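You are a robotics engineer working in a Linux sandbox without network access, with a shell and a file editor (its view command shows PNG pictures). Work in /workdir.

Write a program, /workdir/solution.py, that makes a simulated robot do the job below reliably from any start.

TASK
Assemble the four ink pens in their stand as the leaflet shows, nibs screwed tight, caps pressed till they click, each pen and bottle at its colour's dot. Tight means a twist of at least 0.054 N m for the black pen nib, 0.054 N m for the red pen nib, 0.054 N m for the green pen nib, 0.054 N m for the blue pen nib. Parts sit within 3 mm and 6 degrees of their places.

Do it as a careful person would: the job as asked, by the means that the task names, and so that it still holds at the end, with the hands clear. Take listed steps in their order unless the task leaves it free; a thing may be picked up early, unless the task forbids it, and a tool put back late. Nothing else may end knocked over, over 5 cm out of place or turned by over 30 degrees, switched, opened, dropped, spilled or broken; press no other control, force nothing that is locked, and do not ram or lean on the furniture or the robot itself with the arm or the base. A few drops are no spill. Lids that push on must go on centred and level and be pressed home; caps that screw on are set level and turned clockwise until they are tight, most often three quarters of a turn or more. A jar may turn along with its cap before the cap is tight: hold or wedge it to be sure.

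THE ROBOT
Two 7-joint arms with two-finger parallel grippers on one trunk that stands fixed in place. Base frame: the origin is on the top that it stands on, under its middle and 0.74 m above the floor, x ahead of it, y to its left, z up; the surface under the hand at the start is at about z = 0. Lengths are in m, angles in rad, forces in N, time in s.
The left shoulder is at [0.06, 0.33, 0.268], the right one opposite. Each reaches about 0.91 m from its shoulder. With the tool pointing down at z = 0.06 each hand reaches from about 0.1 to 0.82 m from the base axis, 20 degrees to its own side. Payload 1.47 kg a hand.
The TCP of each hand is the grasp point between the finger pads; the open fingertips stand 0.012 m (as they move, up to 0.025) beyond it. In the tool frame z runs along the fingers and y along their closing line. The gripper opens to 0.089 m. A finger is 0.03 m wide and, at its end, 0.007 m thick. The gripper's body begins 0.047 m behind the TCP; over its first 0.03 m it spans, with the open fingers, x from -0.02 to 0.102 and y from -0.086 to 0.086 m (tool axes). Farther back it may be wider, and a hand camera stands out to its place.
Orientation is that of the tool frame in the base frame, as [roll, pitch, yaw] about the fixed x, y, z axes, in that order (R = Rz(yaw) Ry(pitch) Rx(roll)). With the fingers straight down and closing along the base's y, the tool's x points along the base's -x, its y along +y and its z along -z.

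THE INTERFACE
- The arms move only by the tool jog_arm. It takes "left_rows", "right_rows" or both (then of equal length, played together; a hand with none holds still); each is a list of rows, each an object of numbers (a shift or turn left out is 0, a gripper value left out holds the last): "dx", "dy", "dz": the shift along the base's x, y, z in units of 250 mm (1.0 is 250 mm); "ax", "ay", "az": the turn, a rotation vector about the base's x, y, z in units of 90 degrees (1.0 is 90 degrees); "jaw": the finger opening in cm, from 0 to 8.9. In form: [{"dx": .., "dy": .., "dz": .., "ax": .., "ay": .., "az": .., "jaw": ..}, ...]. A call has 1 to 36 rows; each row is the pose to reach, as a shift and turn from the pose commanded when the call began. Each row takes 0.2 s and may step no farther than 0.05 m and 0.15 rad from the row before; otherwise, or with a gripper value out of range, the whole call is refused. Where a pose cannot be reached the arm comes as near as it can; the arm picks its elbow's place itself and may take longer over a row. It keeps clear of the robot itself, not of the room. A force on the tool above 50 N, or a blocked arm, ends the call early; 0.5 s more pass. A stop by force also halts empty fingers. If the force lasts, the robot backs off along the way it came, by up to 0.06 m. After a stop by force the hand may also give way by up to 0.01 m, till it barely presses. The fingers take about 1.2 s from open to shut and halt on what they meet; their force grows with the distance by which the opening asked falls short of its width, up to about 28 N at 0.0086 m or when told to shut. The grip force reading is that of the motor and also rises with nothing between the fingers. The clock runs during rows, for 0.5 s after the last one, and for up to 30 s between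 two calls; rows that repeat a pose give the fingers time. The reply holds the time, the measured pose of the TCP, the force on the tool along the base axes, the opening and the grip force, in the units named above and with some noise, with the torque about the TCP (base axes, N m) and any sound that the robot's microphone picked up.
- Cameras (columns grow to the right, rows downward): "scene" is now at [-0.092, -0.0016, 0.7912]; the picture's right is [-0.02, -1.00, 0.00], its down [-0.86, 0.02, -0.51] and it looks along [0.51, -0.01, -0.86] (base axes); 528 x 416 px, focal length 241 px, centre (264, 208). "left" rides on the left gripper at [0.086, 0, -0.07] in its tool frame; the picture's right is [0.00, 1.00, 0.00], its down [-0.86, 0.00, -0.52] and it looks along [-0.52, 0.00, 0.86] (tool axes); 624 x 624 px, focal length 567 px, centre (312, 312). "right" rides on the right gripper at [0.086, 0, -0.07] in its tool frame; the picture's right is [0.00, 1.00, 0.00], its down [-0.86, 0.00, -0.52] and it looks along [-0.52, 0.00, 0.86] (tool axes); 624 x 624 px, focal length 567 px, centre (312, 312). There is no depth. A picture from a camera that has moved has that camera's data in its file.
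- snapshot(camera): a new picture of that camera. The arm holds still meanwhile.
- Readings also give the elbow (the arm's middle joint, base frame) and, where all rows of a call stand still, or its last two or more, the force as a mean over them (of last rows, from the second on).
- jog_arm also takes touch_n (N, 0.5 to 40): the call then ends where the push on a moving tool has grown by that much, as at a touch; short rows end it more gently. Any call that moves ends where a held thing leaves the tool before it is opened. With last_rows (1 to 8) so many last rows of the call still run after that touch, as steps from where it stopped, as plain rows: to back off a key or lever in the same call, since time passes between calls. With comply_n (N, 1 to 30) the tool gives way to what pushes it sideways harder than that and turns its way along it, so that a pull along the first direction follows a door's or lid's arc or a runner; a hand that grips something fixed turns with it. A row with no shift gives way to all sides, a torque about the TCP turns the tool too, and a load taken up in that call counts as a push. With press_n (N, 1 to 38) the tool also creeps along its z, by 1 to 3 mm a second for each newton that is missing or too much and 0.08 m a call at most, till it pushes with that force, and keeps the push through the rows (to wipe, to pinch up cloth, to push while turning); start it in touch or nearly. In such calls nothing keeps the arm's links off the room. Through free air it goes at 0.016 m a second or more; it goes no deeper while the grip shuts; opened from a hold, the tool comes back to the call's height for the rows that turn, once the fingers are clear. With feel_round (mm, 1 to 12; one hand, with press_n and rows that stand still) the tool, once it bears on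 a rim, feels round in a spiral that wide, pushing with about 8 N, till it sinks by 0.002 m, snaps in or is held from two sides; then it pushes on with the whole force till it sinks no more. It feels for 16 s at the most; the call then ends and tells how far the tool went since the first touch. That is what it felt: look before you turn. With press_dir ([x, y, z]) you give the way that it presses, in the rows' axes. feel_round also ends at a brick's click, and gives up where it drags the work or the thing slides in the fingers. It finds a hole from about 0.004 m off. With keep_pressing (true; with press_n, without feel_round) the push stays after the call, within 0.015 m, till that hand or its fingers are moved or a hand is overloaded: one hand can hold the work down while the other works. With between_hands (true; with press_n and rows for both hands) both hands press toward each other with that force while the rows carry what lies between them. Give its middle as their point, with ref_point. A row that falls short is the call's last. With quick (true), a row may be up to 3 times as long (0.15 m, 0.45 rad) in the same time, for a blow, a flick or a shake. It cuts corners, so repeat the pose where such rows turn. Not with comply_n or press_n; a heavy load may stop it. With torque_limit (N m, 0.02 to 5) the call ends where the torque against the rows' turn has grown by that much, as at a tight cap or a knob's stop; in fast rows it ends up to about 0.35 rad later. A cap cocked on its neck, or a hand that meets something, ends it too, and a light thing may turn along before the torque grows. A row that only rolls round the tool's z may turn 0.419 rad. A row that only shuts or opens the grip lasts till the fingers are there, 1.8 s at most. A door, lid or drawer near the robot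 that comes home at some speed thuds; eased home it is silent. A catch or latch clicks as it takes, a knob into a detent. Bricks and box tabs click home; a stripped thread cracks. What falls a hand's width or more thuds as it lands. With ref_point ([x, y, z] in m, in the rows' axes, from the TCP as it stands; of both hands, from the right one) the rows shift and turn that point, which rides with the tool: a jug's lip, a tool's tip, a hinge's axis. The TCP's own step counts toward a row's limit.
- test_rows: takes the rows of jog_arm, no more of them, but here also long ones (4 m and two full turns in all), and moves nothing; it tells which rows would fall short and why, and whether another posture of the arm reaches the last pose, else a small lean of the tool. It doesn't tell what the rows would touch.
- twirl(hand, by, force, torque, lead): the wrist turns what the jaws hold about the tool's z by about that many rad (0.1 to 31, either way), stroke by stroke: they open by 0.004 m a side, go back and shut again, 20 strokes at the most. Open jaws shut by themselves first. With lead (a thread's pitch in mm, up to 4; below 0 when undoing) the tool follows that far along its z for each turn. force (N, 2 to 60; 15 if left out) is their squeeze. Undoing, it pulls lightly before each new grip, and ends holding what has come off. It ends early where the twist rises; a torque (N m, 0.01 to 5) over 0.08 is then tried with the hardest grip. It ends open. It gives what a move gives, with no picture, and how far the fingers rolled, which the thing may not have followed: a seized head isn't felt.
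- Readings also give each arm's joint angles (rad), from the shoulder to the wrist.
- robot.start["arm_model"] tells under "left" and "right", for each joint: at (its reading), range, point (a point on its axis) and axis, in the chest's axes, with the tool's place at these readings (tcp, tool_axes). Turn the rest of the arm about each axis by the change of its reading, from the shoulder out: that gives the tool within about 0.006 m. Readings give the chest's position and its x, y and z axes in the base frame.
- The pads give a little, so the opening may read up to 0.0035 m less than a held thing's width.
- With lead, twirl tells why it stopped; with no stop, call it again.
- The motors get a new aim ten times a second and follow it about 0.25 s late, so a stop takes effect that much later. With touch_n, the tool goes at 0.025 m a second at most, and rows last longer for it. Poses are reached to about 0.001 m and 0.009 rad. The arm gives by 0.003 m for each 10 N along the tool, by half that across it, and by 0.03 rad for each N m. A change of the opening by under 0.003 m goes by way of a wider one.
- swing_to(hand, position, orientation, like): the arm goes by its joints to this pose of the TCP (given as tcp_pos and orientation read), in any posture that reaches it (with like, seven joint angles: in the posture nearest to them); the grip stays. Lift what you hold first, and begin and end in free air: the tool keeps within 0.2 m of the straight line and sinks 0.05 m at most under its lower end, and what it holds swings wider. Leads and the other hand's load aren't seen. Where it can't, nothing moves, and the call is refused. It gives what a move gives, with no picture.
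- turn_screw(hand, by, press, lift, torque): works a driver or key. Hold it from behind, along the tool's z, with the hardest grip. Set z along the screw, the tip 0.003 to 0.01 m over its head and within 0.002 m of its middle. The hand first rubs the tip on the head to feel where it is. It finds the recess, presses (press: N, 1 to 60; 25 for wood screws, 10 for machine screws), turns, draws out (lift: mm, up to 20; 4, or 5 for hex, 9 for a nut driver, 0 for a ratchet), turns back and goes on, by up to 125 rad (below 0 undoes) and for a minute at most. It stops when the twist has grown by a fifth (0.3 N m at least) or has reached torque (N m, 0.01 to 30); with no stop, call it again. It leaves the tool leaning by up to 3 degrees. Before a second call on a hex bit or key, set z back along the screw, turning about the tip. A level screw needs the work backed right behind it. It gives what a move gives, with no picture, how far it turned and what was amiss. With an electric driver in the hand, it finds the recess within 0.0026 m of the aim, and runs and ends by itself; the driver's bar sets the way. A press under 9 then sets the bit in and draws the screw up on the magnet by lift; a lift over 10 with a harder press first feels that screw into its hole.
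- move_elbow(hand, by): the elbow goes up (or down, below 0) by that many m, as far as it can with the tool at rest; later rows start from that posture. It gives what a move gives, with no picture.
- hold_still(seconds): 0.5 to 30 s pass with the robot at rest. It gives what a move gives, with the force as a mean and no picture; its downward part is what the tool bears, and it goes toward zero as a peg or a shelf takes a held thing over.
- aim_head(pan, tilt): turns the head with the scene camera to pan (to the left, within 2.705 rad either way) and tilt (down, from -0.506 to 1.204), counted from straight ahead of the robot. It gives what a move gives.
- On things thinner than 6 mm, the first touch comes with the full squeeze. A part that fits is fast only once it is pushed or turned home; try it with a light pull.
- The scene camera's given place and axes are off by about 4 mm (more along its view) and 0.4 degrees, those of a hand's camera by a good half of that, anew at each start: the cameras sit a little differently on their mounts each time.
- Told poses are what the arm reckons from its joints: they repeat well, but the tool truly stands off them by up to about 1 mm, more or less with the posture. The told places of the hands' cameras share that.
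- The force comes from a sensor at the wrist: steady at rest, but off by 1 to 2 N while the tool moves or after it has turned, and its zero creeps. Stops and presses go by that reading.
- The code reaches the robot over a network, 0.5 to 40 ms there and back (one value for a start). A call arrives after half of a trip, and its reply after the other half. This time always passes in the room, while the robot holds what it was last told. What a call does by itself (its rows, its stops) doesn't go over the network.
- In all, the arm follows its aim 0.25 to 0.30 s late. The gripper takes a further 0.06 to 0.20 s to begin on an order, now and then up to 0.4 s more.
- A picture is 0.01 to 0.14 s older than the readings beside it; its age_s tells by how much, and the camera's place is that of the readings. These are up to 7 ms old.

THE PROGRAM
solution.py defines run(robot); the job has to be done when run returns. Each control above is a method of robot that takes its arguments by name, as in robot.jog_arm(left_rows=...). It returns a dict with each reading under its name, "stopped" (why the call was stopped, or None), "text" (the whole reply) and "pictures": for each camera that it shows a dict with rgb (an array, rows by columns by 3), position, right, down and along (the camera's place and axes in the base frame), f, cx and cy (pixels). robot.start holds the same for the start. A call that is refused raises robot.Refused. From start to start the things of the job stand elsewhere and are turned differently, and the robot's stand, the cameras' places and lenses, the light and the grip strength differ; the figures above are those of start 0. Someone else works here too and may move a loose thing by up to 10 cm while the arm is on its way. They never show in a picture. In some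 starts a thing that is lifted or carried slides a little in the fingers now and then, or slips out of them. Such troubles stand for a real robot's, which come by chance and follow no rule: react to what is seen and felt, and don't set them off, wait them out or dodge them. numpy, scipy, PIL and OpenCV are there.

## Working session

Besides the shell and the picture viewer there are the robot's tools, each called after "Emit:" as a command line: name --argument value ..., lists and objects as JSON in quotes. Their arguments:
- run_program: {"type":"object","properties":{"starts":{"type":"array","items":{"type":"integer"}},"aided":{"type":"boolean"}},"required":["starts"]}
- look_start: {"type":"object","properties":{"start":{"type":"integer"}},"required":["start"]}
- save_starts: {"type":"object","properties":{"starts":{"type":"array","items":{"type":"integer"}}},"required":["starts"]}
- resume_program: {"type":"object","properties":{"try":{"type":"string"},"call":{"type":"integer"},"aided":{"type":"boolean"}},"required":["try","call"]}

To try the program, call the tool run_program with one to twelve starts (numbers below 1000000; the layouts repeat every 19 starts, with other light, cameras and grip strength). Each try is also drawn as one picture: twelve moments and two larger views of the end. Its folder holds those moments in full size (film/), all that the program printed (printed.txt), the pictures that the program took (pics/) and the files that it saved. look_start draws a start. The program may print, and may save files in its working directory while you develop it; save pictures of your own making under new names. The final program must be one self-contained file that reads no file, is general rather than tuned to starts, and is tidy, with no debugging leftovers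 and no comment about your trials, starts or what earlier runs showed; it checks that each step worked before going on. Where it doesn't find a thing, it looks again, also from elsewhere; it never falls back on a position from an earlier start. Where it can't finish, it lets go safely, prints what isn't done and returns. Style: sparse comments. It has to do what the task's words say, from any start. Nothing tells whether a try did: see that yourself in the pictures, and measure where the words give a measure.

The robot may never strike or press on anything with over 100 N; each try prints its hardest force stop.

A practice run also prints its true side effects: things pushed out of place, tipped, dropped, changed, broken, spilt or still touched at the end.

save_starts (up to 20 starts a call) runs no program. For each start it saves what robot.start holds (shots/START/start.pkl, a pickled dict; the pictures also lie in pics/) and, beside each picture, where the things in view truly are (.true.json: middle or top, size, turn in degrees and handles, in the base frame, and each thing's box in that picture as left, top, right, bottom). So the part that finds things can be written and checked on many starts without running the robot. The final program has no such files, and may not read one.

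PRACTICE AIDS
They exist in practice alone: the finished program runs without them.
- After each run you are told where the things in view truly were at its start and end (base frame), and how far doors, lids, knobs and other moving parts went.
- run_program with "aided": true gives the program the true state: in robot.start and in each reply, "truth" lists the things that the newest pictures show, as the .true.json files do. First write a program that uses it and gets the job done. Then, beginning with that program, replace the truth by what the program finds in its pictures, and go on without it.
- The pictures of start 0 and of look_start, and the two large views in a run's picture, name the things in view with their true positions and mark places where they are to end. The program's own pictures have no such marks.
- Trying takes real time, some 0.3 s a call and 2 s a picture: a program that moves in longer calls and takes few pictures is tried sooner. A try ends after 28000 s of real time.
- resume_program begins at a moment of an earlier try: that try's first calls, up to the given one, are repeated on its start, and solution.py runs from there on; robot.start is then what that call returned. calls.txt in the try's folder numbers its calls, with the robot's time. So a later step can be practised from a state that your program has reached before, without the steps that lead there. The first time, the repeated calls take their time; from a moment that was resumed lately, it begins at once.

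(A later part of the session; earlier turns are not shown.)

```bash
cd /workdir/dev; cat src/70_job.py
```

```text
# ---------------------------------------------------------------- the job

@dataclass(frozen=True)
class Seat:
    """Heights in mm where a part's foot hovers, enters, is caught, rests and ends, and that the fingers stay above."""
    hover: float
    mouth: float
    caught: float
    rest: float
    home: float
    ledge: float


Plan = collections.namedtuple("Plan", "cost arm grasp jaw")
SEATS = {"barrel": Seat(44, 28, 21, 6, 6, 28),
         "cartridge": Seat(106, 90, 76, 28, 28, 90),
         "nib": Seat(120, 104, 97, 89.4, 86, 86),
         "cap": Seat(144, 128, 114, 87.5, 86, 86),
         "bottle": Seat(70, 28, 21, 6, 6, 28)}
AIMS = np.array([0, 1.8, -1.8, 3.6, -3.6]) * MM
SEAT_VIEWS = ((1.0, 0.95, 0.2), (2.4, 0.8, 0.2))
STAND_VIEWS = ((0.7, 0.85, 0.3), (1.3, 0.7, 0.3))
SLIDES = np.array([0, 5, 10, 15, 20, -5]) * MM
PLAYS = ((0.0, [0.7 * MM, 0.8 * MM, 1.5 * MM, 0.012]), (0.09, [2 * MM, 0.8 * MM, 2 * MM, 0.05]))
NIB_TORQUE = 0.1
NIB_LEAD = 1.1
CAP_FORCES = (12, 18, 26)
LEAST_THREAD = 3 * PI
ROUNDS, ATTEMPTS = 3, 5


class Job(Worker):
    def __init__(self, robot):
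        super().__init__(robot)
        self.rolled = {}
        self.fastened = set()
        self.as_taken = None
        self.boldness = 0.0

    def seat_pose(self, key, height, yaw=0.0):
        stand = self.scene.stand
        return level(*stand([0, self.scene.places[key[1]], 0])[:2], height * MM, stand.yaw + yaw)

    def as_seated(self, key):
        seat = SEATS[key[0]]
        return Part(*key, self.seat_pose(key, seat.home if key in self.fastened else seat.rest))

    def in_seat(self, part):
        due = self.as_seated(part.key)
        aside, above = norm((part.middle - due.middle)[:2]), part.middle[2] - due.middle[2]
        return aside < 4 * MM and -6 * MM < above < 2.5 * MM and part.pose.axis[2] > 0.99

    def cheapest(self, arm, options, jaw, obstacles, count=1):
        """The best of some (cost, tool pose) options that the arm can reach from above with room for the hand."""
        def beaten(cost):
            return len(rated) >= count and cost >= rated[count - 1][0]

        boxes, rated = hand_boxes(jaw), []
        options = [(cost + self.boldness * self.random.random(), tool) for cost, tool in options]
        for cost, tool in sorted(options, key=lambda option: option[0]):
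            if beaten(cost):
                break
            too_low = lowest(tool, BODY_BOXES) < 4 * MM or lowest(tool, boxes) < MM
            if too_low or clearance(tool, boxes, self.body) < 0.016:
                continue
            gap = clearance(tool, boxes, obstacles, 0.012)
            cost += 1.5 * ramp(gap, 0.012, 0) ** 2
            if gap < 1.4 * MM or beaten(cost):
                continue
            cost += self.effort(arm, tool, obstacles)
            if cost < np.inf and all(clearance(tool.shifted(UP * rise), boxes, obstacles, 0.002) > 1.4 * MM
                                     for rise in (0.015, 0.03, 0.05, 0.07, 0.1)):
                rated = sorted(rated + [(cost, tool)], key=lambda option: option[0])
        return rated[:count]

    def seatings(self, arm, held):
        """The best way to hold this part in its seat, as a list of one (cost, tool pose) or none."""
        if held.endwise:
            return []
        seat, pens, options = SEATS[held.kind], self.scene.pens, []
        for yaw in np.radians(np.arange(0, 360, 60 if held.kind == "barrel" else 15)):
            tool = self.seat_pose(held.key, seat.rest, yaw) @ held.pose.inverse()
            short = (seat.ledge + 2) * MM - lowest(tool, finger_boxes(held.shape.width))
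            cost = 0.2 * abs(wrap(yaw_and_lean(tool)[0] - arm.sense * PI / 2))
            if short < (seat.caught - seat.rest) * MM:
                over = tool.shifted(UP * (seat.hover - seat.rest) * MM)
                cost += 8 * hidden(over(CAMERA_AT), (over @ held.pose)(SKINS[held.kind][::5]), pens).mean()
                options.append((cost, tool.shifted(UP * max(0, short))))
        obstacles = self.obstacles(held.key)
        beside = np.linalg.norm((obstacles - self.seat_pose(held.key, 0).p)[:, :2], axis=1) > 0.012
        return self.cheapest(arm, options, held.shape.width + JAW_MARGIN, obstacles[beside])

    def plan_pick(self, part, styles=(seating_grasps, side_pinches, end_pinches), without=()):
        """The best plan for taking the part up, or None."""
        def promising(cost):
            return all(cost + 0.5 < plan.cost for plan in plans)

        obstacles, arms = self.obstacles(part.key, *(other.key for other in without)), self.nearest_arms(part.middle)
        for style, margin in itertools.product(styles, (JAW_MARGIN, JAW_MARGIN / 2)):
            jaw, plans = (part.shape.length if style is end_pinches else part.shape.width) + margin, []
            ways = [(cost + rank + self.boldness * self.random.random(), arm, tools)
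                    for cost, tools in style(part, self.scene.floor) for rank, arm in enumerate(arms)]
            for least, arm, tools in sorted(ways, key=lambda way: way[0]):
                if not promising(least):
                    break
                for cost, tool in self.cheapest(arm, [(least, tool) for tool in tools], jaw, obstacles):
                    if style is not seating_grasps:
                        plans.append(Plan(cost, arm, tool, jaw))
                    elif promising(cost):
                        endings = self.seatings(arm, gripped(part, tool))
                        plans += [Plan(cost + more, arm, tool, jaw) for more, _ in endings]
            if plans:
                note(" plans", style.__name__, *[(c, a.side, yaw_and_lean(t)[0], norm(yaw_and_lean(t)[1])) for c, a, t, _ in sorted(plans, key=lambda p: p[0])[:2]], jaw)
                return min(plans, key=lambda plan: plan.cost)
        return None

    def descend(self, arm, part, tool, jaw):
        """Looks at the part from above, and lowers the hand to it. Returns the part as it was seen."""
        rise = UP * (max(SAFE_HEIGHT, part.top + 0.015) - lowest(tool, hand_boxes(jaw)))
        self.go(arm, tool.shifted(rise), max(jaw, part.shape.width + JAW_MARGIN), then=tool)
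        picture = arm.look()
        seen = self.scene.confirm(part, [picture], 3 * MM)
        if not seen and part is self.examined and not self.scene.in_full_view(part, picture):
            seen = part
        if not seen:
            raise Trouble("it is no longer where it was")
        tool = seen.pose @ part.pose.inverse() @ tool
        tool = tool.turned(turn_vector(part.pose.R @ seen.pose.R.T) * [1, 1, 0], tool(PAD_MIDDLE))
        arm.move(tool.shifted(rise - 4 * MM * UP), jaw=jaw)
        arm.move(tool, 5 * MM, touch_n=4)
        if arm.pose.p[2] > tool.p[2] + 2.5 * MM:
            raise Trouble("the hand met something on its way down")
        return seen

    def pick(self, part, plan):
        arm, seen = plan.arm, self.descend(plan.arm, part, plan.grasp, plan.jaw)
        arm.set_jaw(gripped(seen, arm.pose).squeeze)
        held = gripped(seen, arm.pose, arm.opening)
        note(" shut", arm.opening * 1000, (arm.pose.inverse() @ seen.pose).p * 1000, arm.read("ft_force"))
        least, most = (-6 * MM, 6 * MM) if held.endwise else (-3 * MM, 2 * held.shape.radius - held.span + 1.2 * MM)
        if not least < arm.opening - held.span < most:
            raise Trouble("the fingers did not close on it alone")
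        arm.held = self.as_taken = held
        del self.scene.parts[part.key]
        self.link.clicked.discard(part.key)
        self.fastened.discard(part.key)
        arm.move(arm.aim.shifted(UP * 0.03), 0.01)
        self.check_hold(arm)

    def clear_way(self, part):
        """Takes up a loose neighbour that keeps the hand from the part, unless its own turn is about to come."""
        loose = [other for other in self.scene.others(part.key) if not self.in_seat(other)]
        loose = sorted(loose, key=lambda other: norm(other.middle - part.middle))[:4]
        other = next((other for i, other in enumerate(loose) if self.plan_pick(part, without=loose[:i + 1])), None)
        plan = other and (other.kind != part.kind or self.boldness) and self.plan_pick(other)
        if not plan:
            raise Stuck("there is no room to get at it")
        self.pick(other, plan)
        raise Trouble(f"the {other.colour} {other.kind} was in its way")

    def fetch(self, part):
        """Takes the part up, if possible so that it can go straight into its seat."""
        plan = self.plan_pick(part)
        if plan:
            self.pick(part, plan)
        else:
            self.clear_way(part)

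    def check_hold(self, arm):
        if not arm.holds:
            raise Trouble("it slipped out of the fingers")

    def refit_held(self, arm, picture):
        """Measures how the part sits in the fingers, and tells whether it is plainly still as it was."""
        def in_hand(x):
            slid = held.pose.shifted(-(slide + to_neck) * ways[2])
            return slid.turned([0, x[3], 0], PAD_MIDDLE).shifted(x[:3] @ ways)

        self.check_hold(arm)
        held, fits = gripped(self.as_taken, level(0, 0, 0), arm.opening), []
        ways = np.array([np.cross([0, 1, 0], held.pose.axis), [0, 1, 0], held.pose.axis])
        to_neck = NECK_SLIDE * (arm.opening < held.span - 5 * MM)
        for slide, (doubt, spread) in itertools.product(SLIDES, PLAYS):
            x, support = fit_edges(held.shape, [picture], lambda x, _: arm.pose @ in_hand(x), spread, (24, 10, 4, 3),
                                   self.scene.pens)
            fits.append((support - 0.07 * bool(slide) - doubt, in_hand(x)))
        rating, pose = max(fits, key=lambda fit: fit[0])
        note(" in hand", (held.placed(pose).middle - arm.held.middle) * 1000, swing(held.pose.axis, pose.axis)[1], rating, fits[0][0], len(fits))
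        if rating < max(0.4, 0.56 - 0.2 * self.boldness):
            self.barred.append((arm, arm.aim))
            return False
        before, arm.held = arm.held, held.placed(pose)
        return norm(pose.p - before.pose.p) < 3 * MM

    def drift(self, picture):
        """How far the stand seems shifted from this posture."""
        stand = self.scene.stand
        x, support = fit_edges(STAND, [picture], lambda x, _: stand.shifted(x), np.array([0.6, 0.6, 0.2]) * MM,
                               (5, 3), self.scene.parts.values())
        note(" drift", x * 1000, support)
        return x * [1, 1, 0] * (support > 0.5 and norm(x) < 2 * MM)

    def line_up(self, arm):
        """Brings the held part over its seat, and returns the pose that it is to have there, or None."""
        for _ in range(4):
            for _, tool in self.seatings(arm, arm.held):
                target = tool @ arm.held.pose
                self.go(arm, tool.shifted(UP * (SEATS[arm.held.kind].hover * MM - target.p[2])), then=tool)
                picture = arm.look()
                if self.refit_held(arm, picture):
                    return target.shifted(self.drift(picture))
        return None

    def insert(self, arm, target):
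        """Lowers the held part towards this pose, and tells whether it went in."""
        def tool_at(height):
            return target.shifted(UP * (height * MM - target.p[2])) @ arm.held.pose.inverse()

        def foot():
            return arm.pose(arm.held.pose.p)[2] / MM

        def lower(force):
            heights = np.r_[np.arange(seat.mouth + 4, seat.mouth - 5, -1.5), np.arange(seat.mouth - 6, 0, -3)]
            arm.follow([tool_at(h) for h in heights if deepest + 1 < h < foot()] + [tool_at(deepest)], touch_n=force)
            self.check_hold(arm)
            note(" lowered", foot(), deepest, arm.read("ft_force"))

        seat = SEATS[arm.held.kind]
        deepest = max(seat.rest, seat.ledge + 1.5 - lowest(tool_at(0), finger_boxes(arm.opening)) / MM)
        arm.move(tool_at(seat.mouth + 7))
        self.check_hold(arm)
        lower(4)
        if deepest + 4 < foot() < seat.mouth - 1.5:
            lower(8)
        if foot() < max(seat.caught, deepest + 1.5):
            return True
        arm.move(tool_at(seat.hover), 6 * MM)
        return False

    def put_in(self, arm):
        """Puts the held part into its seat. After a miss it aims farther or nearer along the camera's view."""
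        key = arm.held.key
        for ahead in AIMS:
            target = self.line_up(arm)
            if not target:
                break
            if self.insert(arm, target.shifted(ahead * np.cross(UP, arm.pose.R[:, 1]))):
                self.let_go(arm, self.as_seated(key))
                self.inspect(key, [arm.look()])
                return
        self.within_reach(self.set_down, arm)
        raise Trouble("it does not go in as it was held")

    def let_go(self, arm, part):
        """Leaves the held part at this place, and lifts the hand clear of it."""
        jaw, arm.held = arm.held.span + JAW_MARGIN, None
        self.scene.put(part)
        arm.set_jaw(jaw)
        self.lift(arm, part.top + 0.02)

    def lift(self, arm, height):
        rise = height - lowest(arm.aim, hand_boxes(arm.opening, arm.held))
        if rise > 2 * MM:
            arm.move(arm.aim.shifted(UP * rise), 0.015)

    def seen_seated(self, key, pictures):
        seen = self.scene.confirm_seated(self.as_seated(key), pictures)
        return seen if seen and self.in_seat(seen) else None

    def inspect(self, key, pictures):
        """Checks that the part is in its seat, from the side too if these pictures leave a doubt."""
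        due, seen = self.as_seated(key), self.seen_seated(key, pictures)
        if not seen:
            pictures = self.look_at(due.at(due.shape.length), SEAT_VIEWS)
            seen = self.scene.confirm_seated(due, pictures, (SEATS[key[0]].mouth + 2) * MM)
        if not seen:
            raise Trouble("it is not in its seat")
        self.scene.put(seen)
        if not self.in_seat(seen):
            raise Trouble("it sits too high or askew")

    def reach_seated(self, key, height, jaw):
        """Lowers an upright hand over a seated part, until its fingertips are at this height on the part."""
        part = self.as_seated(key)
        for arm in sorted(self.arms, key=lambda arm: arm.parked):
            options = [(0.2 * abs(turned), tool_pose(part.at(height + fingertip(jaw)), arm.sense * PI / 2 + turned))
                       for turned in np.radians(np.arange(-180, 180, 15))]
            for _, tool in self.cheapest(arm, options, jaw, self.obstacles(key)):
                self.go(arm, tool.shifted(UP * (part.shape.length - height + 0.025)), part.shape.width + JAW_MARGIN)
                seen = self.seen_seated(key, [arm.look()])
                if not seen:
                    raise Trouble("it is not in its seat")
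                tool = tool.shifted((seen.at(height) - part.at(height)) * [1, 1, 0])
                arm.set_jaw(jaw)
                arm.move(tool.shifted(UP * (part.shape.length - height + 0.012)))
                arm.move(tool, 4 * MM, touch_n=4)
                if arm.pose.p[2] > tool.p[2] + 5 * MM:
                    raise Trouble("the hand met something on its way down")
                return arm
        raise Trouble("there is no room to get at it")

    def twirl(self, arm, angle):
        """Tells how far the fingers rolled, and why they stopped if they did."""
        reply = self.link.call("twirl", hand=arm.side, by=angle, lead=float(np.sign(angle) * NIB_LEAD),
                               torque=NIB_TORQUE if angle > 0 else 2 * NIB_TORQUE)
        arm.forget_aim()
        note(" twirl", angle, reply.get("fingers rolled"), reply["stopped"])
        return abs(float(reply.get("fingers rolled", 0))), reply["stopped"] or ""

    def screw(self, arm, key):
        """Turns the nib until the twist is reached. One that binds early is cocked, and is undone again."""
        for angle in (24, 8):
            rolled, stop = self.twirl(arm, angle)
            self.rolled[key] = self.rolled.get(key, 0.0) + rolled
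            if stop:
                break
        if "twist" not in stop:
            raise Trouble("it did not screw tight")
        if self.rolled[key] < LEAST_THREAD:
            self.twirl(arm, -self.rolled.pop(key) - 1)
            raise Trouble("its thread binds")
        self.fastened.add(key)

    def press(self, arm, key):
        """Presses on the cap with shut fingers, harder and harder until it has clicked."""
        for force in CAP_FORCES:
            arm.follow([arm.aim] * 3, press_n=force, press_dir=[0, 0, -1])
            note(" press", force, key in self.link.clicked, arm.pose.p * 1000)
            if key in self.link.clicked:
                self.fastened.add(key)
                return
        raise Trouble("it did not click")

    def fasten(self, key):
        """Screws on a nib or presses home a cap that rests loose on its pen."""
        part = self.as_seated(key)
        if part.kind == "nib":
            arm = self.reach_seated(key, GRIPS["nib"][0] * MM, part.shape.width + JAW_MARGIN)
            self.screw(arm, key)
        else:
            arm = self.reach_seated(key, part.shape.length, 0)
            self.press(arm, key)
            self.lift(arm, part.top + 0.02)
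        arm.set_jaw(part.shape.width + JAW_MARGIN)
        self.lift(arm, part.top + 0.02)
        self.inspect(key, [arm.look()])

    def find(self, key):
        scene, due = self.scene, self.as_seated(key)
        side = 1 if key[0] in ("barrel", "cartridge") else -1
        near = scene.lost[key].middle if key in scene.lost else scene.stand([0, 0.3 * side, 0])
        if norm((near - due.middle)[:2]) < 0.03:
            with contextlib.suppress(Trouble):
                self.inspect(key, [])
        if key not in scene.parts:
            self.search(key, near)

    def advance(self, key):
        """Does the next thing that the part needs."""
        part, carriers = self.scene.parts.get(key), [arm for arm in self.arms if arm.held]
        note("ADVANCE", key, part, len(carriers))
        if carriers and carriers[0].held.key == key:
            self.put_in(carriers[0])
        elif carriers:
            self.set_down(carriers[0])
        elif not part:
            self.find(key)
        elif not part.upright and part is not self.examined:
            self.examine(key)
        elif not self.in_seat(part):
            self.fetch(part)
        elif key[0] in ("nib", "cap") and key not in self.fastened:
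            self.fasten(key)
        else:
            self.scene.seated.add(key)

    def recover(self, key):
        """Lifts the hand clear. Unless the part is still in the fingers, it has to be found anew."""
        for arm in self.arms:
            if arm.held:
                arm.set_jaw(arm.held.squeeze)
            if arm.held and not arm.holds:
                part, arm.held = arm.held, None
                self.scene.lost[part.key] = part.placed(level(*arm.pose(part.middle)[:2], 0))
            if not arm.parked:
                if not arm.held and arm.read("finger_force") > 2:
                    arm.set_jaw(arm.opening + JAW_MARGIN)
                self.lift(arm, 0.15)
        self.scene.lose(key)

    def restings(self, arm, tool, obstacles):
        """Ways, with their costs, to bring the held part to a free spot of the table, the tool slanted like this."""
        part = arm.held.placed(tool @ arm.held.pose)
        skin = part.pose(SKINS[part.kind])
        bottom = min(lowest(tool, finger_boxes(arm.opening)), skin[:, 2].min())
        under = part.middle * [1, 1, 0] + UP * (bottom - TIP_GAP)
        spots = TABLE_CELLS[::15, ::15].reshape(-1, 3)
        room = cKDTree(obstacles[:, :2]).query(spots[:, :2])[0] - norm(np.ptp(skin[:, :2], axis=0)) / 2
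        handy = (np.linalg.norm((spots - arm.chain.shoulder)[:, :2], axis=1) > 0.29) & (spots[:, 0] > 0.08)
        good = (room > 0.045) & handy & self.scene.on_table(spots, -0.1)
        seat = self.seat_pose(part.key, 0).p
        for (spot, gap), yaw in itertools.product(zip(spots[good], room[good]), np.arange(-4, 4) * PI / 4):
            if arm in self.nearest_arms(spot):
                outward = (yawed(yaw) @ part.pose.axis) @ heading(bearing(spot - arm.chain.shoulder))
                way = norm(spot - under) + norm(spot - seat)
                cost = 3 * way + 0.1 * abs(yaw) - 0.3 * outward - 5 * min(gap, 0.09)
                yield cost, tool.shifted(spot - under).turned(UP * yaw, spot)

    def set_down(self, arm):
        """Puts the held part on the table: standing if it is stout and the hand can stand it up, else lying."""
        def whole_cost(option):
            plan = self.plan_pick(held.placed(option[1] @ held.pose), [seating_grasps])
            return option[0] + (plan.cost if plan else 100)

        held, obstacles, now = arm.held, self.obstacles(), arm.pose
        ways = [now.turned(now.R[:, 1] * angle, now.p) for angle in np.arange(-2, 2, 0.02)]
        lying = min((way for way in ways if way.axis[2] < -0.45 and way.R[2, 0] > -0.6),
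                    key=lambda way: abs((way @ held.pose).axis[2]) + 0.01 * way.axis[2], default=now)
        stands = (now @ held.pose).axis[2] > 0.98 and held.kind != "cartridge"
        for slanted in [now, lying] if stands else [lying]:
            options = self.cheapest(arm, self.restings(arm, slanted, obstacles), held.span + JAW_MARGIN, obstacles, 32)
            if options:
                break
        else:
            raise Trouble("there is no free spot to set it down on")
        _, tool = min(options[::4], key=whole_cost)
        self.go(arm, tool.shifted(UP * SAFE_HEIGHT), then=tool)
        arm.move(tool, 4 * MM, touch_n=4)
        note(" set down", held.placed(arm.pose @ held.pose))
        self.let_go(arm, held.placed(arm.pose @ held.pose))

    def install(self, key, round_):
        """Works on the part until it is done or has given too much trouble. Ends with empty hands."""
        self.link.subject, self.barred = key, []
        for attempt in range(ATTEMPTS + 2):
            self.boldness = 0.4 * (max(0, attempt - 1) + round_)
            try:
                while attempt < ATTEMPTS and key not in self.scene.seated:
                    self.within_reach(self.advance, key)
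                for arm in self.arms:
                    if arm.held:
                        self.within_reach(self.set_down, arm)
                        self.scene.lose(key)
                return
            except Trouble as trouble:
                print(f"{key[1]} {key[0]}: {trouble}")
                note("TROUBLE", key, trouble)
                if isinstance(trouble, Stuck):
                    return
                self.recover(key)
        raise Trouble(f"the {key[1]} {key[0]} cannot be put down")

    def audit(self):
        """Looks whether the uppermost part in each hole is still in place. What is not has to be put in again."""
        scene = self.scene
        pictures = self.look_at(scene.stand([0, 0, 0.05]), STAND_VIEWS)
        for colour in scene.places:
            for key in [(kind, colour) for kind in reversed(SEATS) if (kind, colour) in scene.seated]:
                try:
                    self.inspect(key, pictures)
                    break
                except Trouble as trouble:
                    print(f"{colour} {key[0]}: {trouble}")
                    note("TROUBLE", key, "AUDIT", trouble)
                    scene.seated.remove(key)
                    scene.lose(key)

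    def missing(self):
        return [key for key in ALL_PARTS if not self.scene or key not in self.scene.seated]

    def assemble(self):
        """Installs the parts kind by kind. One that gives trouble is tried again after the others of its kind."""
        rounds = collections.Counter()
        while keys := [key for key in self.missing() if key[0] == self.missing()[0][0] and rounds[key] < ROUNDS]:
            for key in sorted(keys, key=lambda key: -self.scene.places[key[1]]):
                self.install(key, rounds[key])
            rounds.update(keys)
            self.audit()

    def work(self):
        try:
            self.find_bearings()
            self.assemble()
            for arm in self.arms:
                self.park(arm)
        except Trouble as trouble:
            print(trouble)
        missing = ", ".join(f"{colour} {kind}" for kind, colour in self.missing())
        print(f"Not done: {missing}" if missing else "The pens are assembled and the bottles are in place.")


def run(robot):
    Job(robot).work()
```

```bash
cd /workdir/dev; cat src/40_arm.py; cat x_force.py; cat t24.py; cat mock.sh
```

```text
# ---------------------------------------------------------------- arms

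class Trouble(Exception):
    """A step went wrong; the job looks again and retries."""


class Stuck(Trouble):
    """Nothing can be done for a part just now; the others of its kind come first."""


class OutOfReach(Trouble):
    """The arm cannot get to a pose; another one may do."""


class Link:
    """The robot's controls together with its newest readings."""

    def __init__(self, robot):
        self.robot = robot
        self.readings = dict(robot.start)
        self.subject = None
        self.clicked = set()

    def call(self, control, **arguments):
        try:
            reply = getattr(self.robot, control)(**arguments)
        except self.robot.Refused as refusal:
            raise OutOfReach(f"{control} was refused: {refusal}") from refusal
        self.readings.update(reply)
        if re.search(r"^heard.*(snap|click)", reply.get("text", ""), re.MULTILINE):
            self.clicked.add(self.subject)
        return reply


class Chain:
    """An arm's kinematics."""

    def __init__(self, model, chest):
        self.at = np.array(model["at"])
        self.limits = np.array(model["range"])
        self.limits[[3, 5], 0] = 0.45, 0.1  # a straight elbow or wrist is singular
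        self.points = chest(model["point"])
        self.axes = unit(np.array(model["axis"]) @ chest.R.T)
        axes = Rotation.from_matrix(np.transpose(model["tool_axes"])).as_matrix()
        self.tool = chest @ Pose(np.array(model["tcp"]), axes)
        self.shoulder = self.points[0]

    def forward(self, joints):
        R, p = np.eye(3), np.zeros(3)
        points, axes = [], []
        for point, axis, angle in zip(self.points, self.axes, joints - self.at):
            points.append(R @ point + p)
            axes.append(R @ axis)
            R = R @ turn(axis * angle)
            p = points[-1] - R @ point
        return Pose(p, R) @ self.tool, np.array(points), np.array(axes)

    def solve(self, goal, joints):
        """Joint angles near the given ones, leaning to a raised elbow; None if the goal is out of reach."""
        for round_ in range(12):
            tool, points, axes = self.forward(joints)
            error = np.r_[goal.p - tool.p, 0.3 * cv2.Rodrigues(goal.R @ tool.R.T)[0][:, 0]]
            if round_ and norm(error) < 1.5 * MM:
                return joints
            slopes = np.vstack([np.cross(axes, tool.p - points).T, 0.3 * axes.T])
            drift = np.zeros(7)
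            drift[2] = -np.clip(0.5 * joints[2], -0.2, 0.2) if round_ == 0 else 0
            step = drift + slopes.T @ np.linalg.solve(slopes @ slopes.T + 2e-4 * np.eye(6), error - slopes @ drift)
            joints = joints + step / max(1, norm(step) / 0.5)
        return None

    def posture(self, goal):
        """The natural joint angles for a pose, elbow up; None if it has none within the limits."""
        yaw, lean = yaw_and_lean(goal)
        wrist = goal.p - 0.25 * goal.axis
        azimuth = bearing(wrist - self.shoulder)
        senses = np.sign(self.axes[:, 2])
        joints = np.array([senses[0] * azimuth, -0.3, 0, 2.5, 0, 0.85, senses[6] * wrap(yaw - azimuth - PI)])
        for share in np.linspace(0, 1, int(norm(lean) / 0.4) + 1)[::-1]:
            solved = self.solve(goal.turned(-share * lean, wrist), joints)
            joints = joints if solved is None else solved
        joints[6] = wrap(joints[6])
        return joints if solved is not None and self.room(joints).min() > 0.04 else None

    def room(self, joints):
        """Each joint's distance from its nearer limit."""
        return np.minimum(joints - self.limits[:, 0], self.limits[:, 1] - joints)


def tool_pose(position, yaw, lean=(0, 0, 0)):
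    """The tool pointing down with its camera facing along yaw, then leant by a level rotation vector."""
    return Pose(np.asarray(position, float), turn(lean) @ yawed(yaw) @ DOWN)


def yaw_and_lean(pose):
    lean = swing(-UP, pose.axis)
    return bearing(-(turn(-lean) @ pose.R)[:, 0]), lean


def view_pose(target, yaw, slant, distance):
    """The tool's pose at which its camera faces the target, at this slant from the vertical."""
    tool = tool_pose(np.zeros(3), yaw, np.cross(heading(yaw), UP) * (slant - CAMERA_LEAN))
    sight = heading(yaw) * np.sin(slant) - UP * np.cos(slant)
    return tool.shifted(target - sight * distance - tool(CAMERA_AT))


def straight(start, goal, step=0.04, angle=0.13):
    """Poses along a straight move. The last step is short, as the arm lands truest after a short one."""
    shift, rotation = goal.p - start.p, turn_vector(goal.R @ start.R.T)
    count = max(1, int(np.ceil(max(norm(shift) / step, norm(rotation) / angle) - 1e-6)))
    shares = list(np.arange(1, count + 1) / count)
    last = 1 / max(norm(shift) / (3 * MM), norm(rotation) / 0.03, 1e-6)
    if last < 0.55 / count:
        shares.insert(-1, 1 - last)
    return [Pose(start.p + s * shift, turn(s * rotation) @ start.R) for s in shares]


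def in_steps(way):
    """The poses of a way after its first one, with more between them where a row would be too long."""
    poses = []
    for a, b in zip(way, way[1:]):
        poses += straight(a, b) if norm(b.p - a.p) > 0.04 or norm(turn_vector(b.R @ a.R.T)) > 0.14 else [b]
    return poses


class Arm:
    """One arm. Its poses are in the frame that both arms share after calibration."""

    def __init__(self, link, side):
        self.link, self.side = link, side
        self.sense = 1 if side == "left" else -1
        chest = Pose(np.array(link.readings["chest position"]), np.array(link.readings["chest axes"]).T)
        self.chain = Chain(link.readings["arm_model"][side], chest)
        self.mount = Pose(np.zeros(3), np.eye(3))
        self.offset = np.zeros(3)
        self.white = np.ones(3)
        self.calibrated = False
        self.commanded, self.arrivals = self.told, 1
        self.held = None
        self.parked = False

    def read(self, name):
        return np.array(self.link.readings[f"{self.side}_{name}"], float)

    @property
    def told(self):
        return Pose(self.read("tcp_pos"), Rotation.from_euler("xyz", self.read("orientation")).as_matrix())

    @property
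    def pose(self):
        return self.told.shifted(self.offset)

    @property
    def aim(self):
        return self.commanded.shifted(self.offset)

    @property
    def joints(self):
        return self.read("joint angles")

    @property
    def opening(self):
        return float(self.read("opening"))

    @property
    def holds(self):
        return self.opening > self.held.squeeze + 4 * MM

    def rows(self, poses, jaw=None):
        rows = []
        for pose in poses:
            values = np.r_[(pose.p - self.aim.p) / 0.25, turn_vector(pose.R @ self.aim.R.T) / (PI / 2)]
            rows.append(dict(zip(("dx", "dy", "dz", "ax", "ay", "az"), values.tolist())))
            if jaw is not None:
                rows[-1]["jaw"] = round(min(float(jaw), WIDE_OPEN) * 100, 3)
        return {f"{self.side}_rows": rows}

    def follow(self, poses, jaw=None, **options):
        """Plays the poses as rows and keeps track of the pose that is then commanded."""
        for first in range(0, len(poses), 36):
            batch = poses[first:first + 36]
            way = [self.aim] + batch
            reply = self.link.call("jog_arm", **self.rows(batch, jaw), **options)
            if "press_n" in options or "comply_n" in options:
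                self.forget_aim()
            elif reply["stopped"]:
                self.commanded = self.nearest_on(way).shifted(-self.offset)
            else:
                self.commanded = batch[-1].shifted(-self.offset)
            self.refine_aim(moved=norm(way[0].p - way[-1].p) > 2 * MM and not options)
            if reply["stopped"]:
                break
        return reply

    def nearest_on(self, way):
        fine = [pose for a, b in zip(way, way[1:]) for pose in straight(a, b, 0.4 * MM, 0.004)]
        here = self.pose
        return min(fine, key=lambda pose: norm(pose.p - here.p) + 0.05 * norm(pose.R - here.R))

    def forget_aim(self):
        self.commanded, self.arrivals = self.told, 1

    def refine_aim(self, moved):
        shift, rotation = self.told.p - self.commanded.p, turn_vector(self.told.R @ self.commanded.R.T)
        if norm(self.read("ft_force")) > 3.5:
            return
        if norm(shift) > 3 * MM or norm(rotation) > 0.03:
            self.forget_aim()
        elif moved:
            self.arrivals += 1
            gain = max(1 / self.arrivals, 0.1)
            self.commanded = Pose(self.commanded.p + gain * shift, turn(gain * rotation) @ self.commanded.R)

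    def move(self, goal, step=0.04, **options):
        return self.follow(straight(self.aim, goal, step), **options)

    def swing(self, goal, joints):
        told = goal.shifted(-self.offset)
        reply = self.link.call("swing_to", hand=self.side, position=told.p.tolist(), like=joints.tolist(),
                               orientation=Rotation.from_matrix(told.R).as_euler("xyz").tolist())
        self.commanded, self.arrivals = told, 6
        self.refine_aim(moved=False)
        return reply

    def reaches(self, poses):
        return "fall short" not in self.link.call("test_rows", **self.rows(poses))["text"]

    def set_jaw(self, opening):
        return self.follow([self.aim], jaw=opening)

    def look(self):
        return Picture(self.link.call("snapshot", camera=self.side)["pictures"][self.side], self)



# forced drops, no screwing or pressing
_F=dict(rng=None,done=set(),P=0.55,left=None)
_follow=Arm.follow
def _dropping(self,poses,jaw=None,**o):
    if self.held and not self.held.endwise and not o and jaw is None:
        if _F['rng'] is None: _F['rng']=np.random.default_rng(int(abs(self.mount.p[0])*1e9))
        if self.held.key not in _F['done']:
            _F['done'].add(self.held.key); _F['left']=int(_F['rng'].integers(4,36)) if _F['rng'].random()<_F['P'] else None
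        k=_F['left']
        if k is not None and k<min(len(poses),33):
            _F['left']=None; rows=self.rows((poses+[poses[-1]]*2)[:k+3])
            for j,r in enumerate(rows[self.side+'_rows']): r['jaw']=0 if j<k else self.held.shape.width*100+0.8
            self.link.call('jog_arm',**rows); self.forget_aim(); note('FORCED',self.held.key,poses[k](self.held.middle)*1000)
            return dict(stopped='forced')
        if k is not None: _F['left']-=len(poses)
    elif o: _F['left']=None
    return _follow(self,poses,jaw,**o)
Arm.follow=_dropping
Arm.holds=property(lambda self: self.held.squeeze+0.004<self.opening<self.held.span+0.005)
SEATS['nib']=Seat(120,104,97,89.4,89.4,86); SEATS['cap']=Seat(147,131,117,88,88,86)
Job.fasten=lambda self,key: self.fastened.add(key)
ROUNDS=2; ATTEMPTS=5
def _assemble2(self):
    rounds=collections.Counter(); dead=set()
    while True:
        m=[k for k in self.missing() if k[1] not in dead]; keys=[k for k in m if k[0]==m[0][0]]
        if not keys: return
        for key in sorted(keys,key=lambda k:-self.scene.places[k[1]]):
            self.install(key,rounds[key]); rounds[key]+=1
            if key not in self.scene.seated and rounds[key]>=ROUNDS: note('FAILED',key); dead.add(key[1])
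        self.audit()
Job.assemble=_assemble2
# planning mock: no pictures
from lib import *
def setj(arm,pose,j):
    r=arm.link.readings; s=arm.side; r[s+'_tcp_pos']=pose.p; r[s+'_orientation']=Rotation.from_matrix(pose.R).as_euler('xyz'); r[s+'_joint angles']=j; arm.commanded=pose
log=[]
def travel(self,arm,goal,jaw=None):
    t=time.time(); obstacles=np.vstack([self.obstacles(),arm_skin(self.other(arm).chain,self.other(arm).joints)])
    way=route(arm,goal,obstacles,self.wall_gap,jaw or arm.opening); b=hand_boxes(jaw or arm.opening,arm.held)
    lows=[lowest(p,b) for p,_ in way]; log.append((lows[0],min(lows),max(lows),lows[-1],len(way),time.time()-t))
    if jaw: arm.link.readings[arm.side+'_opening']=jaw
    setj(arm,goal,arm.chain.solve(goal,way[-1][1]))
Worker.travel=travel
def mock(job,p):
    plan=job.plan_pick(p,[seating_grasps])
    if not plan: return 'NOPLAN' if job.plan_pick(p) else 'NOGRASP'
    _,arm,tool,jaw=plan
    job.go(arm,tool.shifted(UP*(max(SAFE_HEIGHT,p.top+.015)-lowest(tool,hand_boxes(jaw)))),jaw)
    setj(arm,tool,arm.chain.solve(tool,arm.joints)); arm.held=gripped(p,tool); job.scene.parts.pop(p.key,None); arm.link.readings[arm.side+'_opening']=p.shape.width
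    def seat():
        w=job.seatings(arm,arm.held)
        if not w: return None
        t=w[0][1]; job.go(arm,t.shifted(UP*(SEATS[p.kind].hover*MM-(t@arm.held.pose).p[2]))); return t
    t=job.within_reach(seat); arm.held=None
    if t is None: return 'NOSEAT'
    return '%s%.1f %.0f-%.0f n%d'%(arm.side[0],norm(yaw_and_lean(t)[1]),log[-1][1]*1000,log[-1][2]*1000,log[-1][4])
def setup(run):
    D,E,get=load2(run)
    class R: start=D['start']
    job=Job(R); n=[n for n in E if E[n]['scene'] and len(E[n]['scene']['parts'])>10][0]; job.scene=get(n).scene; job.waiting_skins={a:job.waiting_skin(a) for a in job.arms}; return job
if __name__=='__main__':
  for run in sys.argv[1:]:
    job=setup(run); S=job.scene; o=[]
    for k in ALL_PARTS:
        job.barred=[]
        if k in S.parts: o.append(k[0][:3]+' '+job.within_reach(mock,job,S.parts[k])+' B'*len(job.barred))
        S.put(job.as_seated(k))
    print(run,'; '.join(o),'maxT %.1f'%max(l[5] for l in log))
#!/bin/bash
cd /workdir/dev; export OMP_NUM_THREADS=1
(python3 t24.py 025_start0 023_start1 021_start2 021_start3 025_start4 021_start5 021_start6 021_start7 025_start8 021_start9 > /tmp/m1 2>&1 & python3 t24.py 025_start10 025_start11 023_start12 021_start13 025_start14 021_start15 025_start16 025_start17 025_start18 >/tmp/m2 2>&1; wait)
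cat /tmp/m1 /tmp/m2 | sed -E 's/ 1[0-9]*-[0-9]* n[0-9]*//g; s/(bar|car|nib|cap|bot) //g; s/0\././g; s/;//g; s/\.0//g; s/..._start//' | cut -c1-300
```

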